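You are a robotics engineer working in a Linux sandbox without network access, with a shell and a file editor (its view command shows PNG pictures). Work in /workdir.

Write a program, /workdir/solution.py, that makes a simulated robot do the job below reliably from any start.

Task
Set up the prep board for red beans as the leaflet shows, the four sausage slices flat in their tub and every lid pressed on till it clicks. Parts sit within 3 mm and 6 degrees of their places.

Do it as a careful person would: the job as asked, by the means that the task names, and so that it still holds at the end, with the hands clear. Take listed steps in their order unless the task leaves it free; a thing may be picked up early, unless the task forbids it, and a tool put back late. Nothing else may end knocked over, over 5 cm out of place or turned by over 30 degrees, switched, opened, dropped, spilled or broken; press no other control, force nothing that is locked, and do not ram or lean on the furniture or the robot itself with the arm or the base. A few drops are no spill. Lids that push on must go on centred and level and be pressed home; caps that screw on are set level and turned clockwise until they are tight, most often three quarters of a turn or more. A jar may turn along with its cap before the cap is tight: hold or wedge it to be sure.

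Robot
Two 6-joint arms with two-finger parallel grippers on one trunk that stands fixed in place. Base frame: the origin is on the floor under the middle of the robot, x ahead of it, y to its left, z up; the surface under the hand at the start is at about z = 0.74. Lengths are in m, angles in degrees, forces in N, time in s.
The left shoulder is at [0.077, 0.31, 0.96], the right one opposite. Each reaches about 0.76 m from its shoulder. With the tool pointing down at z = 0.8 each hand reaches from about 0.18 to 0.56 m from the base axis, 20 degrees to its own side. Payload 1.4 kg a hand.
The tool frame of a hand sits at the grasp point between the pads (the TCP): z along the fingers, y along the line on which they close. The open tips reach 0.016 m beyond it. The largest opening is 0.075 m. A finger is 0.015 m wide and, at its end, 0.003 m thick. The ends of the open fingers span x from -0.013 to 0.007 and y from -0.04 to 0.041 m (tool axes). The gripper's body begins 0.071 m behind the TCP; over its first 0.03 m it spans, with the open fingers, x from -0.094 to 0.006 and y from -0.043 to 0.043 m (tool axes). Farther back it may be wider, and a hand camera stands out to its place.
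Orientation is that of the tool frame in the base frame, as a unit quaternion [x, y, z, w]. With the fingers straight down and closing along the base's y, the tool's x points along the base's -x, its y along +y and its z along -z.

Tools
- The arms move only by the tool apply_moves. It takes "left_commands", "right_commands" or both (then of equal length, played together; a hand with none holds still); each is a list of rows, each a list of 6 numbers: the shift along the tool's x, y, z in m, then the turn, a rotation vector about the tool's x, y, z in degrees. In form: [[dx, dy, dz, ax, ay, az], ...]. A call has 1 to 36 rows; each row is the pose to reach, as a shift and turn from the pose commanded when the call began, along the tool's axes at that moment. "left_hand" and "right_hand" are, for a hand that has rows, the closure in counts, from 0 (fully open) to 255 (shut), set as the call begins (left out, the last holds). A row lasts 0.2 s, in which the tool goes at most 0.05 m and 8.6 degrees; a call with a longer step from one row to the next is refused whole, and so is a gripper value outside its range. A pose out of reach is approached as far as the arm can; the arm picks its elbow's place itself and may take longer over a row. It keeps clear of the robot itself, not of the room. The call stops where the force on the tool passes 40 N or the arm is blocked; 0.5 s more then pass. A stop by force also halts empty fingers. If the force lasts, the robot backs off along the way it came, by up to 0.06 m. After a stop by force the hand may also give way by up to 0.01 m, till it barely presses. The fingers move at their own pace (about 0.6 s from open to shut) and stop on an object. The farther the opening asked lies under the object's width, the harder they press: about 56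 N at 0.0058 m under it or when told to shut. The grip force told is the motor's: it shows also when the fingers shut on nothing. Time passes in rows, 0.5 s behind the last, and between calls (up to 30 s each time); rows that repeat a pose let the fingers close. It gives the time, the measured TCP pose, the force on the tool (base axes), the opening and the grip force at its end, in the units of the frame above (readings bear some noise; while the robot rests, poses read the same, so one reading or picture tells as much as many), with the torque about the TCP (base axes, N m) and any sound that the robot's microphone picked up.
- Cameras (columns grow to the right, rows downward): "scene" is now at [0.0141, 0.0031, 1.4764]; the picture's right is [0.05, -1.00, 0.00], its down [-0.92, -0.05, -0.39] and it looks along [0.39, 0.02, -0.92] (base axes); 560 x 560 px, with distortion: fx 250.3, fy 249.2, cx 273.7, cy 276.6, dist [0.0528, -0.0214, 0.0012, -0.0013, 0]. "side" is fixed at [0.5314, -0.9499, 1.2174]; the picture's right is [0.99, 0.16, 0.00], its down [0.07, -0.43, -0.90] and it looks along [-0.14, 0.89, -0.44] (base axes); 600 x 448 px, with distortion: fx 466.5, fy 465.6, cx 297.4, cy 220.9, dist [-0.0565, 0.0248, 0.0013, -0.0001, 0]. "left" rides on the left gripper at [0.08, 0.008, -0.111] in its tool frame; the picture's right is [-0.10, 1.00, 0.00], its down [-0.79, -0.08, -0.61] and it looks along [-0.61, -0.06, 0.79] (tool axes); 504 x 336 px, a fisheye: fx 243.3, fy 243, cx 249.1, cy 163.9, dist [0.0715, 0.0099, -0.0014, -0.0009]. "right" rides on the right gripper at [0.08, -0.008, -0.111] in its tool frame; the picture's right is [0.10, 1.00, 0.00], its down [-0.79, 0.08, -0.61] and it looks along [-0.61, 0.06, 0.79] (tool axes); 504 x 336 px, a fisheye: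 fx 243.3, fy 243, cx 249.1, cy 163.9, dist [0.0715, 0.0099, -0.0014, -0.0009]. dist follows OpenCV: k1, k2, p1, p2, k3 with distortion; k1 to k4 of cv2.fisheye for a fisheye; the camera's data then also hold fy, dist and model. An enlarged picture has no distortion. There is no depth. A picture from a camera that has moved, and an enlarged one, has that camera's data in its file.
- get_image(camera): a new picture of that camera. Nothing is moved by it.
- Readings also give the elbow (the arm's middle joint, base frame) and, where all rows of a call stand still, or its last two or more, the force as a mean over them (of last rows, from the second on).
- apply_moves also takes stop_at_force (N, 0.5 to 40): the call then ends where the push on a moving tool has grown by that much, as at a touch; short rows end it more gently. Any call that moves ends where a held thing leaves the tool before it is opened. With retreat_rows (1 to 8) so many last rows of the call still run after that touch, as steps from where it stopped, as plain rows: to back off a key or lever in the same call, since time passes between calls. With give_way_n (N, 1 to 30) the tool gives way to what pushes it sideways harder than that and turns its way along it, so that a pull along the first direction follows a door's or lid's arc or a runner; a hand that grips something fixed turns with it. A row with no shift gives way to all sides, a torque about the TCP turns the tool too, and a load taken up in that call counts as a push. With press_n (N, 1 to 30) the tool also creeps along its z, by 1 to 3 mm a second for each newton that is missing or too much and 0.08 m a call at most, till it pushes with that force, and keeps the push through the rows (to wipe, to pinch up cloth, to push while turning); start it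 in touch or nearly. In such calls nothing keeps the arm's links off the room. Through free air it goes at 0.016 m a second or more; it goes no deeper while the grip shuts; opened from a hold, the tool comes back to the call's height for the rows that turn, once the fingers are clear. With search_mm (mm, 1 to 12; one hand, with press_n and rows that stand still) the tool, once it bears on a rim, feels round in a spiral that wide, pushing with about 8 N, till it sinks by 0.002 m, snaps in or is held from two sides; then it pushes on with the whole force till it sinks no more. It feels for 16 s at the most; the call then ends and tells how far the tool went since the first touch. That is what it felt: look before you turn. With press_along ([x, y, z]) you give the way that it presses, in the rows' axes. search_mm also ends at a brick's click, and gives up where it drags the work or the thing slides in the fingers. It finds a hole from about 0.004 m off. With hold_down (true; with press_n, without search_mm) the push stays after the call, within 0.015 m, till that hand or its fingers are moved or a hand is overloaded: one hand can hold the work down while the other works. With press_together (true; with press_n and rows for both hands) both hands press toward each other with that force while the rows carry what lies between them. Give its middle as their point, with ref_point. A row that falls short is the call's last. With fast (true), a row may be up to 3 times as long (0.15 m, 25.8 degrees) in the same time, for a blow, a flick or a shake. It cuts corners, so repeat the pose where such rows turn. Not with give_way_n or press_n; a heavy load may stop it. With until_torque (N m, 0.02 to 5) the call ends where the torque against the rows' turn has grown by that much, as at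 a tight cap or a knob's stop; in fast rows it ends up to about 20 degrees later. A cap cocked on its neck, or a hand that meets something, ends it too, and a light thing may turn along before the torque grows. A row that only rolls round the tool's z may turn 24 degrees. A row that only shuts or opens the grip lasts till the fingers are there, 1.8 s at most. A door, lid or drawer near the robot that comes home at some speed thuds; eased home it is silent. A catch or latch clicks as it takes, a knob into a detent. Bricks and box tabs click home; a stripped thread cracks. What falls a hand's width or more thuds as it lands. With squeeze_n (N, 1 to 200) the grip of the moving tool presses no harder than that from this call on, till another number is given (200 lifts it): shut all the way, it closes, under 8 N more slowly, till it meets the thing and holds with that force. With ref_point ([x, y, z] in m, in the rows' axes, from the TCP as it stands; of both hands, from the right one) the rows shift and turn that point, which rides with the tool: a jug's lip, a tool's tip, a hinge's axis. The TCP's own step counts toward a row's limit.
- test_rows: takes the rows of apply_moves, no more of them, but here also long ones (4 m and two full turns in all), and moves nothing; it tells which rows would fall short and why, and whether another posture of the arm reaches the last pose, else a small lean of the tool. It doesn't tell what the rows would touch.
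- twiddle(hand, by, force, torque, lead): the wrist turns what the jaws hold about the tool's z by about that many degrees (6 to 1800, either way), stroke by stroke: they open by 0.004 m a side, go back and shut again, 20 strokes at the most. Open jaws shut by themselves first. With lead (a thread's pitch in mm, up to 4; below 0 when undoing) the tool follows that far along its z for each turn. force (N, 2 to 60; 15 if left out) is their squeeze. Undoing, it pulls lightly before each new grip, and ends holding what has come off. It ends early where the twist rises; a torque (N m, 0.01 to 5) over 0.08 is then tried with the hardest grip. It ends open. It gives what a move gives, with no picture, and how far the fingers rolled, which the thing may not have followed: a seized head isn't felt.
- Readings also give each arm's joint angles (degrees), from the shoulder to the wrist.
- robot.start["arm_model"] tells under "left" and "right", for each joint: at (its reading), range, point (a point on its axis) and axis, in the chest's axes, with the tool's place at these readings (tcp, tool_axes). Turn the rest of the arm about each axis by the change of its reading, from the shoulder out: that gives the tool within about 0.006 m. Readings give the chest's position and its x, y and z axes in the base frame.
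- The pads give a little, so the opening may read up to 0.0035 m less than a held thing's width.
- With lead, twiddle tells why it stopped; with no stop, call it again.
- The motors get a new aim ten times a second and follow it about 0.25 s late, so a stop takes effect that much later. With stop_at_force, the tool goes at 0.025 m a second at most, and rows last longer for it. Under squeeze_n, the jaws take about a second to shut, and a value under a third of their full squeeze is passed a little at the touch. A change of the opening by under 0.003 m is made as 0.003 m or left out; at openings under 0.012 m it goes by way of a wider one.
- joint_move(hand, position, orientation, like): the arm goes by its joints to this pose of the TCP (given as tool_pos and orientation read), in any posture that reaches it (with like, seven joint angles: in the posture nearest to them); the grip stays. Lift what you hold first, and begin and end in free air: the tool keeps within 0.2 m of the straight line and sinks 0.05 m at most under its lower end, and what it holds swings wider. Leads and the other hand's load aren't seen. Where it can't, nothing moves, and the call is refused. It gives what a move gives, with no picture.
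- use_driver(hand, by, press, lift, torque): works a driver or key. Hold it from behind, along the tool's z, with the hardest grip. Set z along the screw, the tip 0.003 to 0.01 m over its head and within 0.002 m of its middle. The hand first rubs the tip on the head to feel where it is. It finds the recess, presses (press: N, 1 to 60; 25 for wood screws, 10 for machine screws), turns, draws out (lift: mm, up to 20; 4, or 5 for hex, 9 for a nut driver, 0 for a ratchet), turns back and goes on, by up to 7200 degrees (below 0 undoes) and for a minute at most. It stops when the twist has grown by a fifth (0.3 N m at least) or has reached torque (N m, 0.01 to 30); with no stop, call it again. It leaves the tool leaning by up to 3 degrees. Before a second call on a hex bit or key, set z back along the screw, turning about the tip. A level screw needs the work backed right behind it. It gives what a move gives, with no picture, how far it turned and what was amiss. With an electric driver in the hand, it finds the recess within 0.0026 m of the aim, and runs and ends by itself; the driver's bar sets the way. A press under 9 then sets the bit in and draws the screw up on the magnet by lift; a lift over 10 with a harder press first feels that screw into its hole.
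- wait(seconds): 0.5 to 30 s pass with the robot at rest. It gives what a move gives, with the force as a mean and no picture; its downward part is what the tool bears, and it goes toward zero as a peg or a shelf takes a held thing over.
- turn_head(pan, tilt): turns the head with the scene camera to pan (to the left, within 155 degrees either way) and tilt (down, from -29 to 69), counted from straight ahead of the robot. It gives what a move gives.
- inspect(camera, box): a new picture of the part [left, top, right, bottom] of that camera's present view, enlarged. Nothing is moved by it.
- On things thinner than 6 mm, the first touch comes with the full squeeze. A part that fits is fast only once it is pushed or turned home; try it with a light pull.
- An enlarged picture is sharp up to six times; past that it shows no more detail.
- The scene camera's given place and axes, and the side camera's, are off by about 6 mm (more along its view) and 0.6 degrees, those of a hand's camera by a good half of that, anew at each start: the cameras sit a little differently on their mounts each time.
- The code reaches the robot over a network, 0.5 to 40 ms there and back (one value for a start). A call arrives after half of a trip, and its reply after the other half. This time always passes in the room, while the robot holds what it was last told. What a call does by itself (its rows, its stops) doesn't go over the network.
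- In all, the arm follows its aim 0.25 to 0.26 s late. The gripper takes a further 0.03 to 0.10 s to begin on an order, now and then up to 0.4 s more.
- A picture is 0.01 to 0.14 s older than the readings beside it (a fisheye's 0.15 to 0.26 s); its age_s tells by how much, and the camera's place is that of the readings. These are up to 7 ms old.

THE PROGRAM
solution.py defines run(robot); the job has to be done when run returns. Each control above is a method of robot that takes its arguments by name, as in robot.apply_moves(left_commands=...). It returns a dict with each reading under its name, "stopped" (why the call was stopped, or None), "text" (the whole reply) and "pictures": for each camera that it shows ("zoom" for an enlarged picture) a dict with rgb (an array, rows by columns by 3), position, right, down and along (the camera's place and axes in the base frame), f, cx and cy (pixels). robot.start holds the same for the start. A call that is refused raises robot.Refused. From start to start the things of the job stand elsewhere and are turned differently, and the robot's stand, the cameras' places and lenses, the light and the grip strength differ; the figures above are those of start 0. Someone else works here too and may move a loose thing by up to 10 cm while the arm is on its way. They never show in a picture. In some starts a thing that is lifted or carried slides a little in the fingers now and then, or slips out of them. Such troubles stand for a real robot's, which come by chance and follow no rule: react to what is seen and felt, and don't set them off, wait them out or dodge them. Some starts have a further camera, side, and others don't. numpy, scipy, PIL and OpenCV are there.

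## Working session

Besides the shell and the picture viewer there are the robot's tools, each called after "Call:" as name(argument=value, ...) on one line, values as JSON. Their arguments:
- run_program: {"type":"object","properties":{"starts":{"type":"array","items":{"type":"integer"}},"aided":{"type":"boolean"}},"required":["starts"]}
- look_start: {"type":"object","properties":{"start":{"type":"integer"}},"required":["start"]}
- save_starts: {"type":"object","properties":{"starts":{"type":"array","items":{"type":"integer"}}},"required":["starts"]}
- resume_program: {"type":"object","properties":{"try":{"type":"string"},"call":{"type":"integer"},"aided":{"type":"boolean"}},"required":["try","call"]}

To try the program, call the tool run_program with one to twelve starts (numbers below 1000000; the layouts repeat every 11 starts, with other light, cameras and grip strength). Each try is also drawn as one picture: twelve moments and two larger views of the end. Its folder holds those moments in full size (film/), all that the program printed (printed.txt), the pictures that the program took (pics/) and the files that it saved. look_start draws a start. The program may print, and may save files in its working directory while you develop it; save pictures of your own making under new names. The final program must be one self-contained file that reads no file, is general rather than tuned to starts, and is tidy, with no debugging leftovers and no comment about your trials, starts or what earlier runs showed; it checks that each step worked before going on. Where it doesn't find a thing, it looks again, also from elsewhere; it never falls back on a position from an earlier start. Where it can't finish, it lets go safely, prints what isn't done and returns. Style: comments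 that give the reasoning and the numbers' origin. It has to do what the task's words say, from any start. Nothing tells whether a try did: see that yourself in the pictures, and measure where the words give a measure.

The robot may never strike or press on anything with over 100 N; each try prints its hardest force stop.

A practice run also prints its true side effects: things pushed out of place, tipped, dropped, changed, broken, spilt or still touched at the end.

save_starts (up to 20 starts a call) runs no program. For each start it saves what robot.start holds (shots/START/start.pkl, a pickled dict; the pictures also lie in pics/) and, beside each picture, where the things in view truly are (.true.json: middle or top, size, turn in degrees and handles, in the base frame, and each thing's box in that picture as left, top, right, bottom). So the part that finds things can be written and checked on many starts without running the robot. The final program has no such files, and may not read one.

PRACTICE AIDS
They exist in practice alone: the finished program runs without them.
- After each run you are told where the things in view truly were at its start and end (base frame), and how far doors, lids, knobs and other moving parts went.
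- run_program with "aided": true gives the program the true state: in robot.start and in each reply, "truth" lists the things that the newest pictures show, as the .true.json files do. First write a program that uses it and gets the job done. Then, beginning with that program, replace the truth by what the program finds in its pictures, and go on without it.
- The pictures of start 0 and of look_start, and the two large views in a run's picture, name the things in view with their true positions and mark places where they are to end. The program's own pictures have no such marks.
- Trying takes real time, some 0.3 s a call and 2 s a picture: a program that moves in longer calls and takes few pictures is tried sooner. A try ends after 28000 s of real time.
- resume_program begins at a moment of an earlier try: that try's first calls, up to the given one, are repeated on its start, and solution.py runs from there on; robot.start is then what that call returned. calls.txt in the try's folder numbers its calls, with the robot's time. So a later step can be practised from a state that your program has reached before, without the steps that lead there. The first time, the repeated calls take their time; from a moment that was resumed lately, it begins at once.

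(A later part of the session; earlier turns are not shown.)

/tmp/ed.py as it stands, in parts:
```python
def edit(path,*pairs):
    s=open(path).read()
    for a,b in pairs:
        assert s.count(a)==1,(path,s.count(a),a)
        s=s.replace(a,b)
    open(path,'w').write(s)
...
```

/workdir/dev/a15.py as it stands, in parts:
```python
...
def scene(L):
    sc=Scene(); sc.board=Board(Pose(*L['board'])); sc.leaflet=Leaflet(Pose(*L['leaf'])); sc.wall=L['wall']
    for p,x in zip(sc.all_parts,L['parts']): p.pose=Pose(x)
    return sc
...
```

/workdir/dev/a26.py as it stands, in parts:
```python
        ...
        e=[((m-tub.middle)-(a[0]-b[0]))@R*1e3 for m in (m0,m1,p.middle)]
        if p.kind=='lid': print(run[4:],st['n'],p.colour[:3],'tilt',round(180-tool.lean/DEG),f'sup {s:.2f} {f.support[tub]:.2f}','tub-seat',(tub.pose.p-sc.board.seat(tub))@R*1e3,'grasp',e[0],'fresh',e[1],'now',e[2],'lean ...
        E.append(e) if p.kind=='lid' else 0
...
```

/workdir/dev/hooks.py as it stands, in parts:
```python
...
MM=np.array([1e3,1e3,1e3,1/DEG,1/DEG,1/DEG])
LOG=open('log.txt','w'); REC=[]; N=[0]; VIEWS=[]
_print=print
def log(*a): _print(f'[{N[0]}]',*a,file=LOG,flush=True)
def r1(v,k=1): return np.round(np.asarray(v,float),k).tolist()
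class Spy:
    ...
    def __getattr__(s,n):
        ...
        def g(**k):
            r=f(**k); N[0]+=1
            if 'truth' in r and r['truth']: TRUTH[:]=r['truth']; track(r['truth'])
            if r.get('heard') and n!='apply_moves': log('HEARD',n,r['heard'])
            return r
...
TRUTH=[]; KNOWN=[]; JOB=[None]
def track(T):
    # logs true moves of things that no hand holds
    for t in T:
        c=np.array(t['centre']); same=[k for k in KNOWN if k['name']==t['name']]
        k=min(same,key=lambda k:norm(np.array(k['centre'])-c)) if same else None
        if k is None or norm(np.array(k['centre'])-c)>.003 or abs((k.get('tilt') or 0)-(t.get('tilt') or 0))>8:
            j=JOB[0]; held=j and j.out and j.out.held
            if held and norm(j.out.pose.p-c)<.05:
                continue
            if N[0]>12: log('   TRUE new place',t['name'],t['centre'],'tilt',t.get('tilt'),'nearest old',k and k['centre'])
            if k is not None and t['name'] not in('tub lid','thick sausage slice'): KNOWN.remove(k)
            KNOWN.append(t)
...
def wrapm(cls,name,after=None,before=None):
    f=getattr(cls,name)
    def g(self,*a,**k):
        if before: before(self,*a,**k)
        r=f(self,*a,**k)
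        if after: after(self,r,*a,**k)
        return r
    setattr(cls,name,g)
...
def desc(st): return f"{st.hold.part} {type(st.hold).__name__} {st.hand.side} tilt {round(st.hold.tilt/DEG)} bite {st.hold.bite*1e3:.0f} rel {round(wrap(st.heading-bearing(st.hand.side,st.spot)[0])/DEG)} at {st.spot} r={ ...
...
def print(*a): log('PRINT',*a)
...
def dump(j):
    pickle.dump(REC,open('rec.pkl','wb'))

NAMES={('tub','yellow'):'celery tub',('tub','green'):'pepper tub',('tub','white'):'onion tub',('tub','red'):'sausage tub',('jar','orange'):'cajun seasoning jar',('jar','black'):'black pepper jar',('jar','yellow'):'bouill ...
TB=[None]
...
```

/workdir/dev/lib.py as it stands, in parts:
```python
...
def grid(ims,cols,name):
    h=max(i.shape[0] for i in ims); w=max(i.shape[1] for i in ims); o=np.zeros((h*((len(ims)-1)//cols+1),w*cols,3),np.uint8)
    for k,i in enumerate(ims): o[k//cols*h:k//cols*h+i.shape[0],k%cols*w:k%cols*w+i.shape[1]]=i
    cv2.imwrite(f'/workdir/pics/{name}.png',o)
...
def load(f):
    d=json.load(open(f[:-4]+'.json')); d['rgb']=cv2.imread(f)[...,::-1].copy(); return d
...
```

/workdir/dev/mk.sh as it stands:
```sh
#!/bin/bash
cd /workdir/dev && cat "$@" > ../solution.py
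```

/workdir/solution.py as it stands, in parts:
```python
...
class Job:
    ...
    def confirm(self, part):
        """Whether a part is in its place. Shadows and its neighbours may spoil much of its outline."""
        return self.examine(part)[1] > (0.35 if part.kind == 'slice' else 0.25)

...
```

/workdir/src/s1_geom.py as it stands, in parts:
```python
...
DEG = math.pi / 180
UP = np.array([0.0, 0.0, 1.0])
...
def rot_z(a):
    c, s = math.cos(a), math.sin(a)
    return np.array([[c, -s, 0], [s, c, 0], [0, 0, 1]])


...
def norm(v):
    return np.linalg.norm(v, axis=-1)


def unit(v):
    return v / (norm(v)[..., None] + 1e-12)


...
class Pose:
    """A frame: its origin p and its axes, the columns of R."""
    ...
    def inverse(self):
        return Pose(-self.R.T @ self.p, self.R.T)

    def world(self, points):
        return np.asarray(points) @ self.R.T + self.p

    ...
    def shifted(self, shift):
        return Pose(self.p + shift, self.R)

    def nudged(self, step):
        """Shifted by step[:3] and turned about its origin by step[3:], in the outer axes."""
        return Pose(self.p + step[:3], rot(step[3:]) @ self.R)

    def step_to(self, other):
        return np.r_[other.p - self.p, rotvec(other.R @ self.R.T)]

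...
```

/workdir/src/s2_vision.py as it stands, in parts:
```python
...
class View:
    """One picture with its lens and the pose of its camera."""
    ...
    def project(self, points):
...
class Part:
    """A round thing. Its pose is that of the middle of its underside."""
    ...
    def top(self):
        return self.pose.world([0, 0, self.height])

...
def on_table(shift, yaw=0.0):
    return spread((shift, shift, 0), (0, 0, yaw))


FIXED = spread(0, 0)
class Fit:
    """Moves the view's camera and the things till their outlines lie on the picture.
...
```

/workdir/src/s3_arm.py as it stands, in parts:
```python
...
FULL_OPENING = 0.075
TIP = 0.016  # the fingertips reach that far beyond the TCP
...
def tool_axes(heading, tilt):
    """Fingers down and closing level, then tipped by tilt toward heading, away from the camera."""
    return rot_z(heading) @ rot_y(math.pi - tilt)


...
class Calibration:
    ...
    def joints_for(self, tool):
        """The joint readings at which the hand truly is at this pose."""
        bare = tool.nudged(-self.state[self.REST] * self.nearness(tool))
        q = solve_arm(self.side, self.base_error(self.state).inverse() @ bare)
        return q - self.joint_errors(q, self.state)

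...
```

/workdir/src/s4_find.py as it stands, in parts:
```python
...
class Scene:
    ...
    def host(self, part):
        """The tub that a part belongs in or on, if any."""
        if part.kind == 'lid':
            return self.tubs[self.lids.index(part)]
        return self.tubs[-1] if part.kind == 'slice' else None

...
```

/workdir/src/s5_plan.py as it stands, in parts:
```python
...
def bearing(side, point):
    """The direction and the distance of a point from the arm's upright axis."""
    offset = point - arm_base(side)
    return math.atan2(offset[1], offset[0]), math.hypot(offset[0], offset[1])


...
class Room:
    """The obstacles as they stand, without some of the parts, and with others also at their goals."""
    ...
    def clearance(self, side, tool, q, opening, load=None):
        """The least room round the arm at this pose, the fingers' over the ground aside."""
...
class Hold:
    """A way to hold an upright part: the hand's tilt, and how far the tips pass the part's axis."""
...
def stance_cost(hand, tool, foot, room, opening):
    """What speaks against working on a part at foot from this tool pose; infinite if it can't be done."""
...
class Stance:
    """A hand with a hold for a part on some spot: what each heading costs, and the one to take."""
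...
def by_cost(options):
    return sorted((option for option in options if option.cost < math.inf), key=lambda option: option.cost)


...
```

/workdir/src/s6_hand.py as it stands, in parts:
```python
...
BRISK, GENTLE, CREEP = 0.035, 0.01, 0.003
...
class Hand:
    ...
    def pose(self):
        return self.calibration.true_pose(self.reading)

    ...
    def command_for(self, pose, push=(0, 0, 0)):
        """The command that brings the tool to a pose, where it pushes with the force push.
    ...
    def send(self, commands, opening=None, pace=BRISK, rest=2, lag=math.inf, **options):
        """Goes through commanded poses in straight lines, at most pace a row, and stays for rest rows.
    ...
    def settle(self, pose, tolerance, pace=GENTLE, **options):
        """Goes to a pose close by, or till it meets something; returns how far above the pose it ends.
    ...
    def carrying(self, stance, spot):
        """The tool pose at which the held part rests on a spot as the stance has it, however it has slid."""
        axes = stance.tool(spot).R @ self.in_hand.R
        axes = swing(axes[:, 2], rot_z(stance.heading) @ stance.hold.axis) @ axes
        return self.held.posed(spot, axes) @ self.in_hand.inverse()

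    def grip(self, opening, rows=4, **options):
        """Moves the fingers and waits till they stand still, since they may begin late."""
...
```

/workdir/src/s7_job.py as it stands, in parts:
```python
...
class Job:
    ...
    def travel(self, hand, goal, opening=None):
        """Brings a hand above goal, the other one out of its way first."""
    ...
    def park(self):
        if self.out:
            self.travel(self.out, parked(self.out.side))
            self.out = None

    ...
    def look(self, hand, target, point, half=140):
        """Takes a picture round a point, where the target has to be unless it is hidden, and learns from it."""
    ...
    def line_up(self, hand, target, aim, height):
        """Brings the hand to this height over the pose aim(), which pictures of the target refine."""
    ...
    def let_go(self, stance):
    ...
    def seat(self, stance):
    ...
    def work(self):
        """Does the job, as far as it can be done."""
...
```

View /workdir/pics/c1.png

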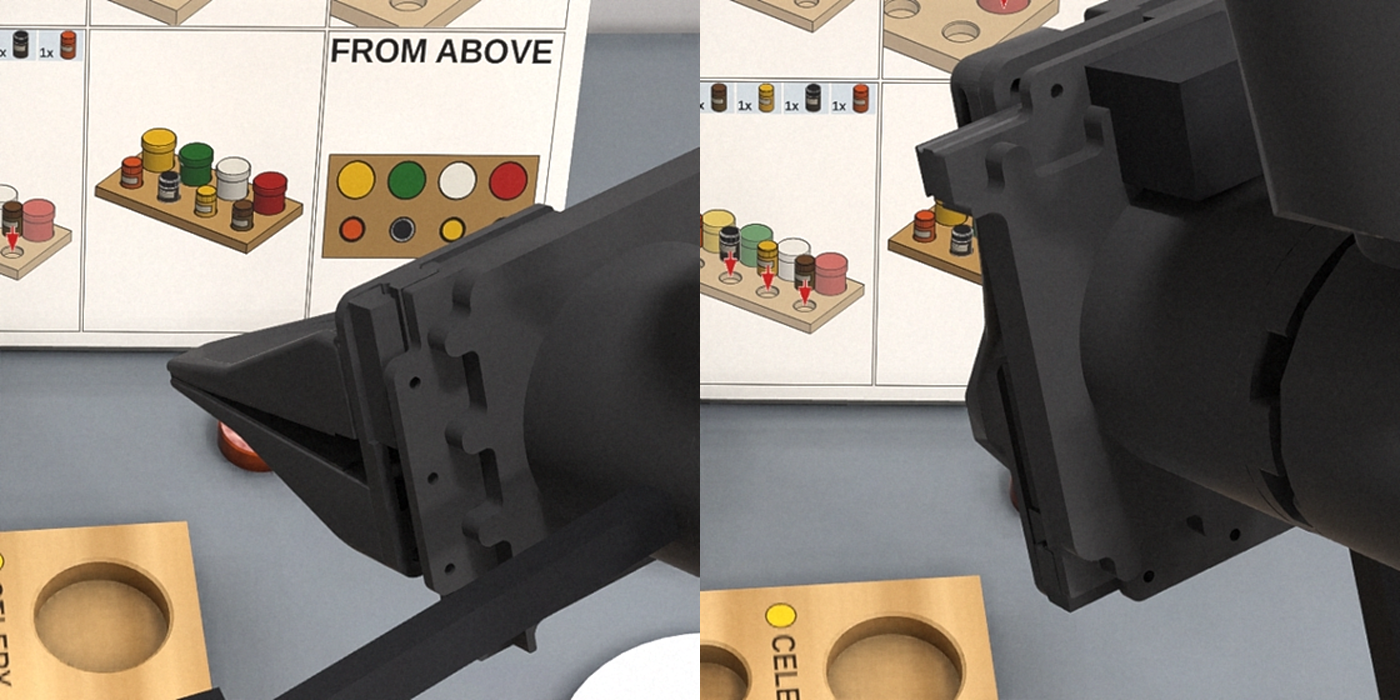

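```bash
cd /workdir/dev; cat ed.py; cat > x16.py <<'E'
# off-centre drops, looks down into the tub, nudges
def plan_peek(hands, scene, tub, out):
    room, best = Room(scene), (math.inf, None, None)
    for hand, tilt, roll, slant in itertools.product(hands, (-20, -10, 0, 10, 20, 30), (0, 30, -30, 60, -60, 90, -90), (0, 6, 12, 18)):
        axes = tool_axes(bearing(hand.side, tub.top)[0], tilt * DEG) @ rot_z(roll * DEG)
        camera = Pose(R=axes) @ hand.mount
        sight = unit(math.tan(slant * DEG) * unit(camera.R[:, 2] * (1, 1, 0)) - UP)
        tool = Pose(tub.top - 0.17 * sight - camera.p, axes)
        across, down, along = sight @ camera.R
        if abs(math.atan2(across, along)) < 38 * DEG and -27 * DEG < math.asin(down) < 0:
            cost = stance_cost(hand, tool, tool.p - UP * 0.0, room, FULL_OPENING) + (slant / 12) ** 2 + 1.0 * (hand is not out)
            best = min(best, (cost, hand, tool, tilt, roll, slant), key=lambda option: option[0])
    log('peek plan', best[0], best[1].side, best[3:])
    return best[1:3]
PK=[]
def peek(j,part):
    sc=j.scene; tub=sc.tubs[-1]
    hand,tool=plan_peek(j.hands,sc,tub,j.out)
    j.travel(hand,tool,FULL_OPENING)
    j.look(hand,tub,tub.top,0)
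    v=j.look(hand,tub,tub.top,60)
    t=[t for t in TRUTH if t['name']=='sausage tub'][0]
    S=[(np.round((np.array(s['centre'])-t['centre'])*1e3).astype(int).tolist()) for s in TRUTH if s['name']=='thick sausage slice' and norm(np.array(s['centre'])[:2]-t['centre'][:2])<.01]
    f=Fit(v,{part:on_table(.003)},sc.things,FIXED,1.0*DEG)
    log('PEEK',r1((part.pose.p-tub.pose.p)*1e3),round(float(f.support[part]),2),'tub-seat',r1((tub.pose.p-sc.board.seat(tub))*1e3),'true',sorted(S,key=lambda a:a[2]),t['centre'])
    PK.append(dict(n=N[0],rgb=v.rgb,focal=v.focal,centre=v.centre,pose=(v.pose.p,v.pose.R),tub=tub.pose.p,seat=sc.board.seat(tub),k=sum(s in sc.placed for s in sc.slices),true=S))
    pickle.dump(PK,open('peek.pkl','wb'))
    return (part.pose.p-tub.pose.p)*(1,1,0)
def nudge(j,part,off,single=False):
    sc=j.scene; tub=sc.tubs[-1]; room=Room(sc,[tub]+sc.slices)
    foot=np.r_[tub.pose.p[:2],part.pose.p[2]]
    st=by_cost(Stance(h,Hold(part,tilt*DEG,0,0),foot,room,-.0376) for h in [j.out] for tilt in (24,29))[0]; h=st.hand
    on=st.tool(foot); side=np.zeros(3)
    if single:
        sg=max((1,-1),key=lambda s:room.clearance(h.side,on.shifted(s*.021*on.R[:,1]+.003*UP),h.calibration.joints_for(on),.032))
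        side=sg*on.R[:,1]
    j.travel(h,on.shifted(.021*side),FULL_OPENING)
    j.look(h,tub,tub.top)
    foot=np.r_[tub.pose.p[:2],part.pose.p[2]]; on=st.tool(foot).shifted(.021*side)
    h.grip(.032 if single else 0,squeeze_n=40)
    if single:
        piv=lambda d:Pose(tub.top).nudged(np.r_[0,0,0,np.cross(-UP,d)/(tub.top[2]-part.top[2])])@Pose(tub.top).inverse()@on
    else: piv=lambda d:on.shifted(d)
    a,b=piv(off/2),piv(-off/2)
    h.settle(a.shifted(UP*(tub.top[2]-part.top[2]+.004)),.001)
    h.settle(a.shifted(UP*.004),.001,CREEP)
    F=2.5
    log('NUDGE',r1(off*1e3),single,desc(st))
    h.send([h.command_for(a,-F*UP)],pace=CREEP,rest=3); p0=h.pose.world((0,0,TIP)); log(' down',r1(a.step_to(h.pose)*MM),h.force)
    for s in np.arange(.25,2.01,.25):
        h.send([h.command_for(piv(off*(.5-s)),-F*UP)],pace=.002,rest=2)
        d=h.pose.world((0,0,TIP))-p0; log(' step',s,r1(d*1e3),h.force)
        if -d@unit(off)>norm(off)-.0003: break
    h.send([h.command_for(h.pose.shifted(UP*.005))],pace=.005); log(' up',r1((h.pose.world((0,0,TIP))-p0)*1e3))
OFF=[0]
def fill_in(self, stance):
    hand = stance.hand
    tub = self.scene.host(hand.held)
    k=sum(s in self.scene.placed for s in self.scene.slices)
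    off=rot_z(k*2.0+.5)@(.0035,0,0)
    down = self.line_up(hand, tub, lambda: hand.carrying(stance, tub.top+off), 0.005)
    tips = down.world([(x, y, TIP) for x in (-0.0045, 0.007) for y in (-0.02, 0.02)])[:, 2].min()
    hand.settle(down.shifted(UP * (tub.top[2] + 0.0045 - tips)), 0.0009, CREEP)
    part=hand.held
    self.let_go(stance)
    log('DROPPED at',r1((part.pose.p-tub.top)*1e3))
Job.fill_in=fill_in
def _after(j,r,move):
    part=move.pick.hold.part
    if part.kind=='slice' and part in j.scene.placed:
        k=sum(s in j.scene.placed for s in j.scene.slices)
        off=peek(j,part)
        nudge(j,part,off,k==1)
        peek(j,part)
wrapm(Job,'carry',_after)
def run(robot):
    j=JOB[0]=Job(Spy(robot)); sc=j.scene
    tub=sc.tubs[-1]
    j.pending=lambda:[s for s in sc.slices if s not in sc.placed] if tub in sc.placed else [tub]
    try: j.work()
    except Exception as e:
        import traceback; log(traceback.format_exc()); _print('CRASH',repr(e)[:200])
    j.park()
E
./mk.sh ../src/s*.py hooks.py x16.py
```

```text
def edit(path,*pairs):
    s=open(path).read()
    for a,b in pairs:
        assert s.count(a)==1,(path,s.count(a),a)
        s=s.replace(a,b)
    open(path,'w').write(s)
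def between(path,a,b,new):
    s=open(path).read(); assert s.count(a)==1,(a,s.count(a)); i=s.index(a); j=s.index(b,i+1) if b else len(s)
    open(path,'w').write(s[:i]+new+s[j:])
def ed(name,a,b):
    import glob
    edit(glob.glob(f'/workdir/src/{name}*')[0],(a,b))
def bt(name,a,b,new):
    import glob
    between(glob.glob(f'/workdir/src/{name}*')[0],a,b,new)
```

Call:
run_program(starts=[68,77], aided=true)

```text
start 68: the program did not end by itself; ended at 29504 s after 9961 calls; force stops 0; side effects: pb cajun jar is still touched; picture: runs/049_start68/film.png
truly, at the start (base frame, m): prep board middle [0.431, -0.012, 0.751], turned -176.0 degrees; celery tub middle [0.343, 0.364, 0.77], turned 56.0 degrees; pepper tub middle [0.366, 0.14, 0.77], turned -16.0 degrees; onion tub middle [0.707, 0.389, 0.77], turned -75.0 degrees; sausage tub middle [0.49, 0.407, 0.77], turned -149.0 degrees; cajun seasoning jar middle [0.476, 0.198, 0.768], turned -157.0 degrees; black pepper jar middle [0.76, 0.238, 0.768], turned -154.0 degrees; bouillon jar middle [0.668, 0.069, 0.768], turned -45.0 degrees; thyme jar middle [0.639, 0.278, 0.768], turned -116.0 degrees; thick sausage slice middle [0.516, -0.517, 0.746], turned 40.0 degrees; thick sausage slice middle [0.664, -0.119, 0.746], turned 72.0 degrees; thick sausage slice middle [0.617, -0.29, 0.746], turned 154.0 degrees; thick sausage slice middle [0.304, -0.309, 0.746], turned 83.0 degrees; tub lid middle [0.563, -0.445, 0.747], turned 89.0 degrees; tub lid middle [0.735, -0.446, 0.747], turned -49.0 degrees; tub lid middle [0.393, -0.471, 0.747], turned 68.0 degrees
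truly, at the end (base frame, m): prep board middle [0.431, -0.012, 0.751], turned -176.0 degrees; celery tub middle [0.343, 0.364, 0.77], turned 56.0 degrees; pepper tub middle [0.366, 0.14, 0.77], turned -16.0 degrees; onion tub middle [0.707, 0.389, 0.77], turned -75.0 degrees; sausage tub middle [0.315, -0.061, 0.778], turned 139.0 degrees; cajun seasoning jar middle [0.509, 0.178, 0.782], turned -168.0 degrees; black pepper jar middle [0.76, 0.238, 0.768], turned -154.0 degrees; bouillon jar middle [0.513, 0.415, 0.768], turned 84.0 degrees; thyme jar middle [0.639, 0.278, 0.768], turned -116.0 degrees; thick sausage slice middle [0.319, -0.058, 0.758], turned 113.0 degrees; thick sausage slice middle [0.316, -0.062, 0.783], turned 125.0 degrees; thick sausage slice middle [0.318, -0.059, 0.796], turned -153.0 degrees; thick sausage slice middle [0.314, -0.057, 0.771], turned 84.0 degrees; tub lid middle [0.563, -0.445, 0.747], turned 89.0 degrees; tub lid middle [0.705, -0.443, 0.747], turned -50.0 degrees; tub lid middle [0.393, -0.471, 0.747], turned 68.0 degrees

start 77: the program ran to its end; ended at 357 s after 148 calls; force stops 0; side effects: none; picture: runs/049_start77/film.png
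truly, at the start (base frame, m): prep board middle [0.515, 0.129, 0.751], turned -91.0 degrees; celery tub middle [0.547, 0.467, 0.77], turned -88.0 degrees; pepper tub middle [0.704, 0.359, 0.77], turned -99.0 degrees; onion tub middle [0.661, 0.087, 0.77], turned 171.0 degrees; sausage tub middle [0.665, 0.484, 0.77], turned 124.0 degrees; cajun seasoning jar middle [0.539, 0.342, 0.768], turned 148.0 degrees; black pepper jar middle [0.362, 0.289, 0.768], turned -154.0 degrees; bouillon jar middle [0.407, 0.439, 0.768], turned 152.0 degrees; thyme jar middle [0.666, 0.206, 0.768], turned 4.0 degrees; thick sausage slice middle [0.356, -0.288, 0.746], turned 159.0 degrees; thick sausage slice middle [0.357, 0.043, 0.746], turned 145.0 degrees; thick sausage slice middle [0.657, -0.032, 0.746], turned -80.0 degrees; thick sausage slice middle [0.357, -0.211, 0.746], turned -132.0 degrees; tub lid middle [0.604, -0.127, 0.747], turned -92.0 degrees; tub lid middle [0.633, -0.434, 0.747], turned 105.0 degrees; tub lid middle [0.452, -0.359, 0.747], turned -108.0 degrees
truly, at the end (base frame, m): prep board middle [0.515, 0.129, 0.751], turned -91.0 degrees; celery tub middle [0.547, 0.467, 0.77], turned -88.0 degrees; pepper tub middle [0.704, 0.359, 0.77], turned -99.0 degrees; onion tub middle [0.661, 0.087, 0.77], turned 171.0 degrees; sausage tub middle [0.553, 0.009, 0.778], turned 65.0 degrees; cajun seasoning jar middle [0.539, 0.342, 0.768], turned 148.0 degrees; black pepper jar middle [0.362, 0.289, 0.768], turned -154.0 degrees; bouillon jar middle [0.407, 0.439, 0.768], turned 152.0 degrees; thyme jar middle [0.666, 0.206, 0.768], turned 4.0 degrees; thick sausage slice middle [0.356, -0.288, 0.746], turned 159.0 degrees; thick sausage slice middle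 [0.357, 0.043, 0.746], turned 145.0 degrees; thick sausage slice middle [0.557, 0.012, 0.758], turned -71.0 degrees; thick sausage slice middle [0.357, -0.211, 0.746], turned -132.0 degrees; tub lid middle [0.604, -0.127, 0.747], turned -92.0 degrees; tub lid middle [0.633, -0.434, 0.747], turned 105.0 degrees; tub lid middle [0.452, -0.359, 0.747], turned -108.0 degrees
CRASH IndexError('list index out of range')
```

```bash
cd /workdir/dev; grep -n -E "PEEK|peek plan|NUDGE|DROPPED| down | step | up |PRINT" ../runs/049_start68/log.txt | head -70 | cut -c1-220; echo; grep -E "PEEK|peek plan|NUDGE|DROPPED| down | step | up |PRINT" ../runs/049_start77/log.txt | cut -c1-220; tail -22 ../runs/049_start77/log.txt | cut -c1-200
```

```text
143:[111] DROPPED at [3.9, 1.5, -2.1]
144:[111] peek plan 0.4019009011915551 right (-10, 60, 6)
150:[115] PEEK [3.0, -0.3, 4.0] 0.4 tub-seat [0.5, 0.4, -0.0] true [[3, 0, -20]] [0.315, -0.061, 0.778]
158:[121] NUDGE [3.0, -0.3, 0.0] True sausage slice Hold right tilt 24 bite 0 rel -4 at [ 0.312  -0.0589  0.752 ] r=0.349 cost 2.5
160:[122]  down [-1.6, -0.3, -0.5, 0.0, 0.6, -0.2] [-0.95 -1.21  5.84]
162:[123]  step 0.25 [0.4, -0.5, -0.2] [-2.31 -1.76  6.53]
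164:[124]  step 0.5 [0.4, -0.5, -0.6] [-2.59 -2.3   7.44]
166:[125]  step 0.75 [0.4, 0.0, -0.5] [-2.32 -2.77  8.69]
168:[126]  step 1.0 [0.3, -0.2, -0.5] [-2.22 -2.15  6.95]
170:[127]  step 1.25 [0.1, 0.3, -0.6] [-2.32 -2.19  7.67]
172:[128]  step 1.5 [-0.4, 1.1, -0.4] [-2.35 -2.04  7.6 ]
174:[129]  step 1.75 [-0.4, 1.2, -0.4] [-1.95 -1.8   6.88]
176:[130]  step 2.0 [-0.9, 1.5, -0.6] [-2.1  -2.25  9.13]
178:[131]  up [-0.2, 1.7, 2.0]
179:[131] peek plan 0.4064371839969693 right (-10, 60, 6)
185:[135] PEEK [3.1, 0.4, 4.0] 0.44 tub-seat [0.6, 0.5, -0.0] true [[3, 1, -20]] [0.315, -0.061, 0.778]
213:[152] DROPPED at [-2.8, 1.1, -1.1]
214:[152] peek plan 0.40080185159033843 right (-10, 60, 6)
220:[156] PEEK [0.6, -0.4, 16.0] 0.33 tub-seat [0.7, 0.5, -0.0] true [[3, 1, -20], [-4, 1, -7]] [0.315, -0.061, 0.778]
229:[163] NUDGE [0.6, -0.4, 0.0] False sausage slice Hold right tilt 24 bite 0 rel -4 at [ 0.3102 -0.0611  0.764 ] r=0.346 cost 0.8
231:[164]  down [0.1, -0.8, 0.2, -0.2, 0.1, -0.3] [-1.18 -0.91  4.64]
233:[165]  step 0.25 [0.1, 0.1, -0.0] [-1.05 -0.91  4.87]
235:[166]  step 0.5 [0.2, 0.2, 0.0] [-0.97 -1.12  4.35]
237:[167]  step 0.75 [0.3, 0.3, 0.1] [-1.15 -0.58  4.33]
239:[168]  step 1.0 [-0.3, 1.5, 0.1] [-0.76 -0.91  3.82]
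241:[169]  up [0.0, 2.5, 3.1]
242:[169] peek plan 0.4015966245285878 right (-10, 60, 6)
248:[173] PEEK [-2.4, 2.4, 16.0] 0.54 tub-seat [0.7, 0.5, -0.0] true [[3, 2, -20], [-3, 2, -7]] [0.315, -0.061, 0.778]
265:[182] PRINT Trouble: the right hand stopped in row 8 (right hand): the held thing left the tool.
308:[213] DROPPED at [0.1, -2.4, 1.2]
309:[213] peek plan 0.4010505161993163 right (-10, 60, 6)
316:[218] PEEK [-0.8, -1.6, 28.0] 0.42 tub-seat [0.7, 0.5, -0.0] true [[3, 2, -20], [-3, 2, -7], [0, -2, 5]] [0.315, -0.061, 0.778]
324:[224] NUDGE [-0.8, -1.6, 0.0] False sausage slice Hold right tilt 24 bite 0 rel 6 at [ 0.3091 -0.0619  0.776 ] r=0.345 cost 0.6
326:[225]  down [0.2, -1.0, 0.1, -0.1, -0.1, -0.4] [-0.46 -0.23  3.94]
328:[226]  step 0.25 [0.1, 0.4, -0.0] [-0.5  -0.65  3.83]
330:[227]  step 0.5 [-0.2, 1.5, -0.3] [-1.46 -1.64  4.66]
332:[228]  step 0.75 [-0.0, 1.6, -0.2] [-0.75 -1.07  4.43]
336:[229]  step 1.0 [0.6, 2.3, -0.6] [-1.37 -1.52  4.05]
338:[230]  up [1.0, 2.7, 2.1]
339:[230] peek plan 0.4033776484589399 right (-10, 60, 6)
345:[234] PEEK [0.7, -0.3, 28.0] 0.66 tub-seat [0.7, 0.5, -0.0] true [[4, 3, -20], [-1, 4, -7], [1, -1, 5]] [0.315, -0.061, 0.778]
361:[243] PRINT Trouble: the right hand stopped in row 8 (right hand): the held thing left the tool.
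405:[275] DROPPED at [4.1, 0.7, -2.0]
415:[278] PRINT Trouble: the last slice does not lie flat on the other three.
5478:[3687] PRINT Trouble: the sausage slice is not where it was.
7002:[4721] PRINT Trouble: there is no way to bring the sausage slice to its place.
7642:[5157] PRINT Trouble: there is no way to bring the sausage slice to its place.
7874:[5317] PRINT Trouble: there is no way to bring the sausage slice to its place.
8378:[5661] PRINT Trouble: there is no way to bring the sausage slice to its place.
9086:[6143] PRINT Trouble: there is no way to bring the sausage slice to its place.
9590:[6487] PRINT Trouble: there is no way to bring the sausage slice to its place.
9618:[6509] PRINT Trouble: there is no way to bring the sausage slice to its place.
10122:[6853] PRINT Trouble: there is no way to bring the sausage slice to its place.

[62] PRINT Trouble: the fingers did not close on the sausage slice.
[143] DROPPED at [3.0, 2.0, 0.6]
[143] peek plan 1.4686470692390619 right (30, -90, 6)
[147] PEEK [4.2, 2.2, 4.0] 0.68 tub-seat [-0.5, 0.8, -0.0] true [[4, 3, -20]] [0.553, 0.009, 0.778]
  File "solution.py", line 2646, in work
    self.advance(todo)
    ~~~~~~~~~~~~^^^^^^
  File "solution.py", line 2583, in advance
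    if self.bring_on(part):
       ~~~~~~~~~~~~~^^^^^^
  File "solution.py", line 2568, in bring_on
    self.carry(move)
    ~~~~~~~~~~^^^^^^
  File "solution.py", line 2722, in g
    if after: after(self,r,*a,**k)
              ~~~~~^^^^^^^^^^^^^^^
  File "solution.py", line 2881, in _after
    nudge(j,part,off,k==1)
    ~~~~~^^^^^^^^^^^^^^^^^
  File "solution.py", line 2840, in nudge
    st=by_cost(Stance(h,Hold(part,tilt*DEG,0,0),foot,room,-.0376) for h in [j.out] for tilt in (24,29))[0]; h=st.hand
       ~~~~~~~~~~~~~~~~~~~~~~~~~~~~~~~~~~~~~~~~~~~~~~~~~~~~~~~~~~~~~~~~~~~~~~~~~~~~~~~~~~~~~~~~~~~~~~~~^^^
IndexError: list index out of range

[147]   route 24 [[46.0, 58.0, 47.0, 38.0, 5.0, -79.0], [17.0, 14.0, 68.0, 46.0, -16.0, -37.0], [-1.0, -19.0, 76.0, 35.0, -2.0, -2.0]]
[148]   r send n=23 t=356.5 {'pace': 0.035, 'lag': 0.022, 'rest': 5} op=None z=1.3070 err=[-1.1, 2.1, -3.0, -0.4, 0.6, 0.2] F=[-0.2, 0.2, -0.8] w=0.0749 g=0.0 
```

```bash
cd /workdir/dev; grep -E "TAKE|SET_DOWN|SEEK|PRINT|FORGET|SURVEY|INSPECT|DRAW" ../runs/049_start68/log.txt | cut -c1-150 | awk 'NR<60 || NR%150==0' | head -90; du -sh ../runs/049_start68
```

```text
[8] FIRST_SURVEY 17 missing []
[27] DRAW_IN green lid [ 0.7355 -0.4376  0.74  ] right [-0.0343  0.007   0.    ]
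[41] SURVEY 17 missing []
[41] DRAW_IN green lid [ 0.7357 -0.4377  0.74  ] right [-0.0343  0.007   0.    ]
[54] SURVEY 17 missing []
[54] DRAW_IN green lid [ 0.7361 -0.4378  0.74  ] right [-0.0343  0.007   0.    ]
[68] SURVEY 17 missing []
[68] TAKE red tub Hold left tilt 10 bite 1 rel -5 at [0.4851 0.4115 0.74  ] r=0.440 cost 0.1
[91] SURVEY 17 missing []
[91] TAKE sausage slice Hold right tilt 10 bite 1 rel -5 at [ 0.5182 -0.5113  0.74  ] r=0.505 cost 0.3
[135] TAKE sausage slice Hold right tilt 0 bite 0 rel 41 at [ 0.3043 -0.3042  0.74  ] r=0.244 cost 0.1
[173] TAKE sausage slice Hold right tilt 38 bite 2 rel 3 at [ 0.6626 -0.1122  0.74  ] r=0.631 cost 1.0
[182] PRINT Trouble: the right hand stopped in row 8 (right hand): the held thing left the tool.
[190] SURVEY 17 missing []
[190] INSPECT sausage slice [ 0.6636 -0.111   0.746 ] 0
[191] FORGET sausage slice [ 0.6636 -0.111   0.74  ] False
[193] INSPECTED sausage slice [ 0.6602 -0.1134  0.746 ] lean 0 dir -118 | est-true [-0.1, 0.9, -0.0] tilt 0
[193] TAKE sausage slice Hold right tilt 42 bite 2 rel -7 at [ 0.6602 -0.1134  0.74  ] r=0.629 cost 1.0
[234] TAKE sausage slice Hold right tilt 24 bite 1 rel 8 at [ 0.6172 -0.2847  0.74  ] r=0.557 cost 0.3
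[243] PRINT Trouble: the right hand stopped in row 8 (right hand): the held thing left the tool.
[250] SURVEY 17 missing []
[250] INSPECT sausage slice [ 0.6157 -0.2813  0.746 ] 0
[251] FORGET sausage slice [ 0.6157 -0.2813  0.74  ] False
[253] INSPECTED sausage slice [ 0.6133 -0.2847  0.746 ] lean 0 dir 175 | est-true [1.6, 1.2, -0.0] tilt 0
[253] TAKE sausage slice Hold right tilt 29 bite 1 rel -2 at [ 0.6133 -0.2847  0.74  ] r=0.553 cost 0.5
[278] FORGET sausage slice [ 0.3048 -0.0652  0.788 ] True
[278] PRINT Trouble: the last slice does not lie flat on the other three.
[283] SURVEY 17 missing []
[283] INSPECT sausage slice [ 0.3146 -0.0544  0.814 ] 0
[284] FORGET sausage slice [ 0.3146 -0.0544  0.808 ] False
[286] INSPECTED sausage slice none
[286] SEEK sausage slice
[291] SURVEY 17 missing []
[291] INSPECT sausage slice [ 0.3112 -0.0535  0.8215] 51
[292] FORGET sausage slice [ 0.3158 -0.0541  0.8177] False
[294] INSPECTED sausage slice none
[294] SEEK sausage slice
[299] SURVEY 16 missing ['sausage slice']
[301] INSPECT sausage slice [0.3849 0.0249 0.754 ] 0
[302] FORGET sausage slice [0.3849 0.0249 0.748 ] False
[304] INSPECTED sausage slice none
[304] SEEK sausage slice
[309] SURVEY 16 missing ['sausage slice']
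[311] INSPECT sausage slice [0.4646 0.0297 0.754 ] 0
[312] FORGET sausage slice [0.4646 0.0297 0.748 ] False
[314] INSPECTED sausage slice none
[314] SEEK sausage slice
[319] SURVEY 16 missing ['sausage slice']
[323] INSPECT sausage slice [ 0.3363 -0.1406  0.7588] 90
[325] FORGET sausage slice [ 0.3303 -0.1408  0.7588] False
[327] INSPECTED sausage slice none
[327] SEEK sausage slice
[332] SURVEY 17 missing []
[332] INSPECT sausage slice [ 0.3114 -0.0544  0.8204] 51
[333] FORGET sausage slice [ 0.316  -0.0554  0.8166] False
[335] INSPECTED sausage slice none
[335] SEEK sausage slice
[340] SURVEY 16 missing ['sausage slice']
[344] INSPECT sausage slice [ 0.3345 -0.0957  0.7808] 90
[1490] SEEK sausage slice
[4657] SEEK sausage slice
[7363] SEEK sausage slice
2.8G	../runs/049_start68
```

```bash
cd /workdir/dev; cp final_046.py ../solution.py; md5sum ../solution.py
python - <<'E'
from ed import *
edit('hooks.py',("            r=f(**k); N[0]+=1\n","            if N[0]>LIMIT[0] or _time.time()-T0>LIMIT[1]: log('LIMIT'); raise SystemExit('limit')\n            r=f(**k); N[0]+=1\n"),
 ("_print=print\n","_print=print; LIMIT=[1100,1800]; T0=_time.time()\n"))
E
cd ../runs; ls -l --time-style=full-iso 046_start20001/pics | sed -n '2p;$p'; ls -l --time-style=full-iso 046_start*/film.png 045*/film.png | cut -c30-; cd 049_start68; head -3000 log.txt > log2.txt; mv log2.txt log.txt; rm -rf pics views.pkl head0[4-9]* head[1-9]* v0[4-9]* v[1-9]* m0[4-9]* m[1-9]*; du -sh .; df -h /workdir | tail -1
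```

```text
c57c4eaa79da446b6573f0d2b5886876  ../solution.py
-rw-r--r-- 1 agent agent    273 1970-01-01 00:00:00.000000000 +0000 000_left.json
-rw-r--r-- 1 agent agent 382242 1970-01-01 00:00:00.000000000 +0000 580_zoom.png
02 1970-01-01 00:00:00.000000000 +0000 045_start83/film.png
41 1970-01-01 00:00:00.000000000 +0000 045_start90/film.png
26 1970-01-01 00:00:00.000000000 +0000 046_start20001/film.png
10 1970-01-01 00:00:00.000000000 +0000 046_start20002/film.png
71 1970-01-01 00:00:00.000000000 +0000 046_start20003/film.png
41 1970-01-01 00:00:00.000000000 +0000 046_start20004/film.png
95 1970-01-01 00:00:00.000000000 +0000 046_start20005/film.png
21 1970-01-01 00:00:00.000000000 +0000 046_start20006/film.png
73 1970-01-01 00:00:00.000000000 +0000 046_start20007/film.png
62 1970-01-01 00:00:00.000000000 +0000 046_start20008/film.png
79 1970-01-01 00:00:00.000000000 +0000 046_start20009/film.png
25 1970-01-01 00:00:00.000000000 +0000 046_start20010/film.png
06 1970-01-01 00:00:00.000000000 +0000 046_start20011/film.png
36M	.
/dev/vda        252G  9.0G   73G  12% /
```

Call:
run_program(starts=[20012])

```text
start 20012: the program ran to its end; ended at 1158 s after 554 calls; force stops 0; side effects: none; picture: runs/050_start20012/film.png
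truly, at the start (base frame, m): prep board middle [0.449, -0.002, 0.751], turned 6.0 degrees; celery tub middle [0.694, 0.233, 0.77], turned 101.0 degrees; pepper tub middle [0.363, 0.323, 0.77], turned 133.0 degrees; onion tub middle [0.664, 0.383, 0.77], turned 155.0 degrees; sausage tub middle [0.462, 0.158, 0.77], turned -29.0 degrees; cajun seasoning jar middle [0.511, 0.308, 0.768], turned 41.0 degrees; black pepper jar middle [0.692, 0.145, 0.768], turned -93.0 degrees; bouillon jar middle [0.459, 0.495, 0.768], turned -171.0 degrees; thyme jar middle [0.364, 0.194, 0.768], turned 41.0 degrees; thick sausage slice middle [0.553, -0.261, 0.75], turned -85.0 degrees; thick sausage slice middle [0.585, -0.352, 0.746], turned -8.0 degrees; thick sausage slice middle [0.39, -0.283, 0.746], turned -80.0 degrees; thick sausage slice middle [0.673, -0.024, 0.746], turned -40.0 degrees; tub lid middle [0.674, -0.238, 0.747], turned 115.0 degrees; tub lid middle [0.751, -0.393, 0.747], turned 78.0 degrees; tub lid middle [0.444, -0.392, 0.747], turned 35.0 degrees
truly, at the end (base frame, m): prep board middle [0.449, -0.002, 0.751], turned 6.0 degrees; celery tub middle [0.326, 0.029, 0.778], turned -26.0 degrees; pepper tub middle [0.405, 0.036, 0.778], turned 123.0 degrees; onion tub middle [0.484, 0.044, 0.778], turned 127.0 degrees; sausage tub middle [0.564, 0.051, 0.778], turned -39.0 degrees; cajun seasoning jar middle [0.333, -0.049, 0.776], turned 9.0 degrees; black pepper jar middle [0.413, -0.041, 0.776], turned 6.0 degrees; bouillon jar middle [0.493, -0.034, 0.776], turned 7.0 degrees; thyme jar middle [0.571, -0.025, 0.776], turned 5.0 degrees; thick sausage slice middle [0.564, 0.052, 0.796], turned -45.0 degrees; thick sausage slice middle [0.567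, 0.05, 0.758], turned 33.0 degrees; thick sausage slice middle [0.563, 0.049, 0.783], turned -88.0 degrees; thick sausage slice middle [0.565, 0.05, 0.771], turned -39.0 degrees; tub lid middle [0.326, 0.029, 0.807], turned 142.0 degrees; tub lid middle [0.405, 0.036, 0.807], turned 102.0 degrees; tub lid middle [0.484, 0.044, 0.807], turned 65.0 degrees
Trouble: the left hand stopped in row 7 (left hand): the held thing left the tool.
```

```bash
cd /workdir/dev; cat > g4.py <<'E'
from lib import *
def peeks(run):
    out=[]
    for P in pickle.load(open(f'/workdir/runs/{run}/peek.pkl','rb')):
        v=View(dict(rgb=P['rgb'],f=P['focal'][0],fy=P['focal'][1],cx=P['centre'][0],cy=P['centre'][1],position=[0,0,0],right=[1,0,0],down=[0,1,0],along=[0,0,1]),Pose(*P['pose']))
        out.append((v,P))
    return out
if __name__=='__main__':
    ims=[]
    for v,P in peeks('049_start68')[:7]+peeks('049_start77'):
        tub=Part('tub','red',Pose(P['tub'])); u=v.project(tub.top-.02*UP); h=int(v.focal[0]*.036/.17)
        print(v.size,v.focal,P['k'],P['true'],np.round((v.pose.p-tub.top)*1e3))
        im=cv2.getRectSubPix(v.rgb[...,::-1].copy(),(2*h,2*h),tuple(map(float,u))); ims.append(cv2.resize(im,(420,420),interpolation=cv2.INTER_CUBIC))
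    grid(ims,4,'c1')
E
python g4.py
```

```text
[504 504] [819.4 819.4] 1 [[3, 0, -20]] [-17.   6. 166.]
[504 504] [819.4 819.4] 1 [[3, 1, -20]] [-18.   6. 166.]
[504 504] [814.9 814.9] 2 [[3, 1, -20], [-4, 1, -7]] [-18.   3. 168.]
[504 504] [819.4 819.4] 2 [[3, 2, -20], [-3, 2, -7]] [-18.   5. 168.]
[504 504] [816.1 816.1] 3 [[3, 2, -20], [0, -2, 5], [-3, 2, -7]] [-19.   5. 169.]
[504 504] [816.8 816.8] 3 [[4, 3, -20], [1, -1, 5], [-1, 4, -7]] [-19.   5. 169.]
[504 504] [667.5 667.5] 1 [[4, 3, -20]] [  0. -19. 166.]
```

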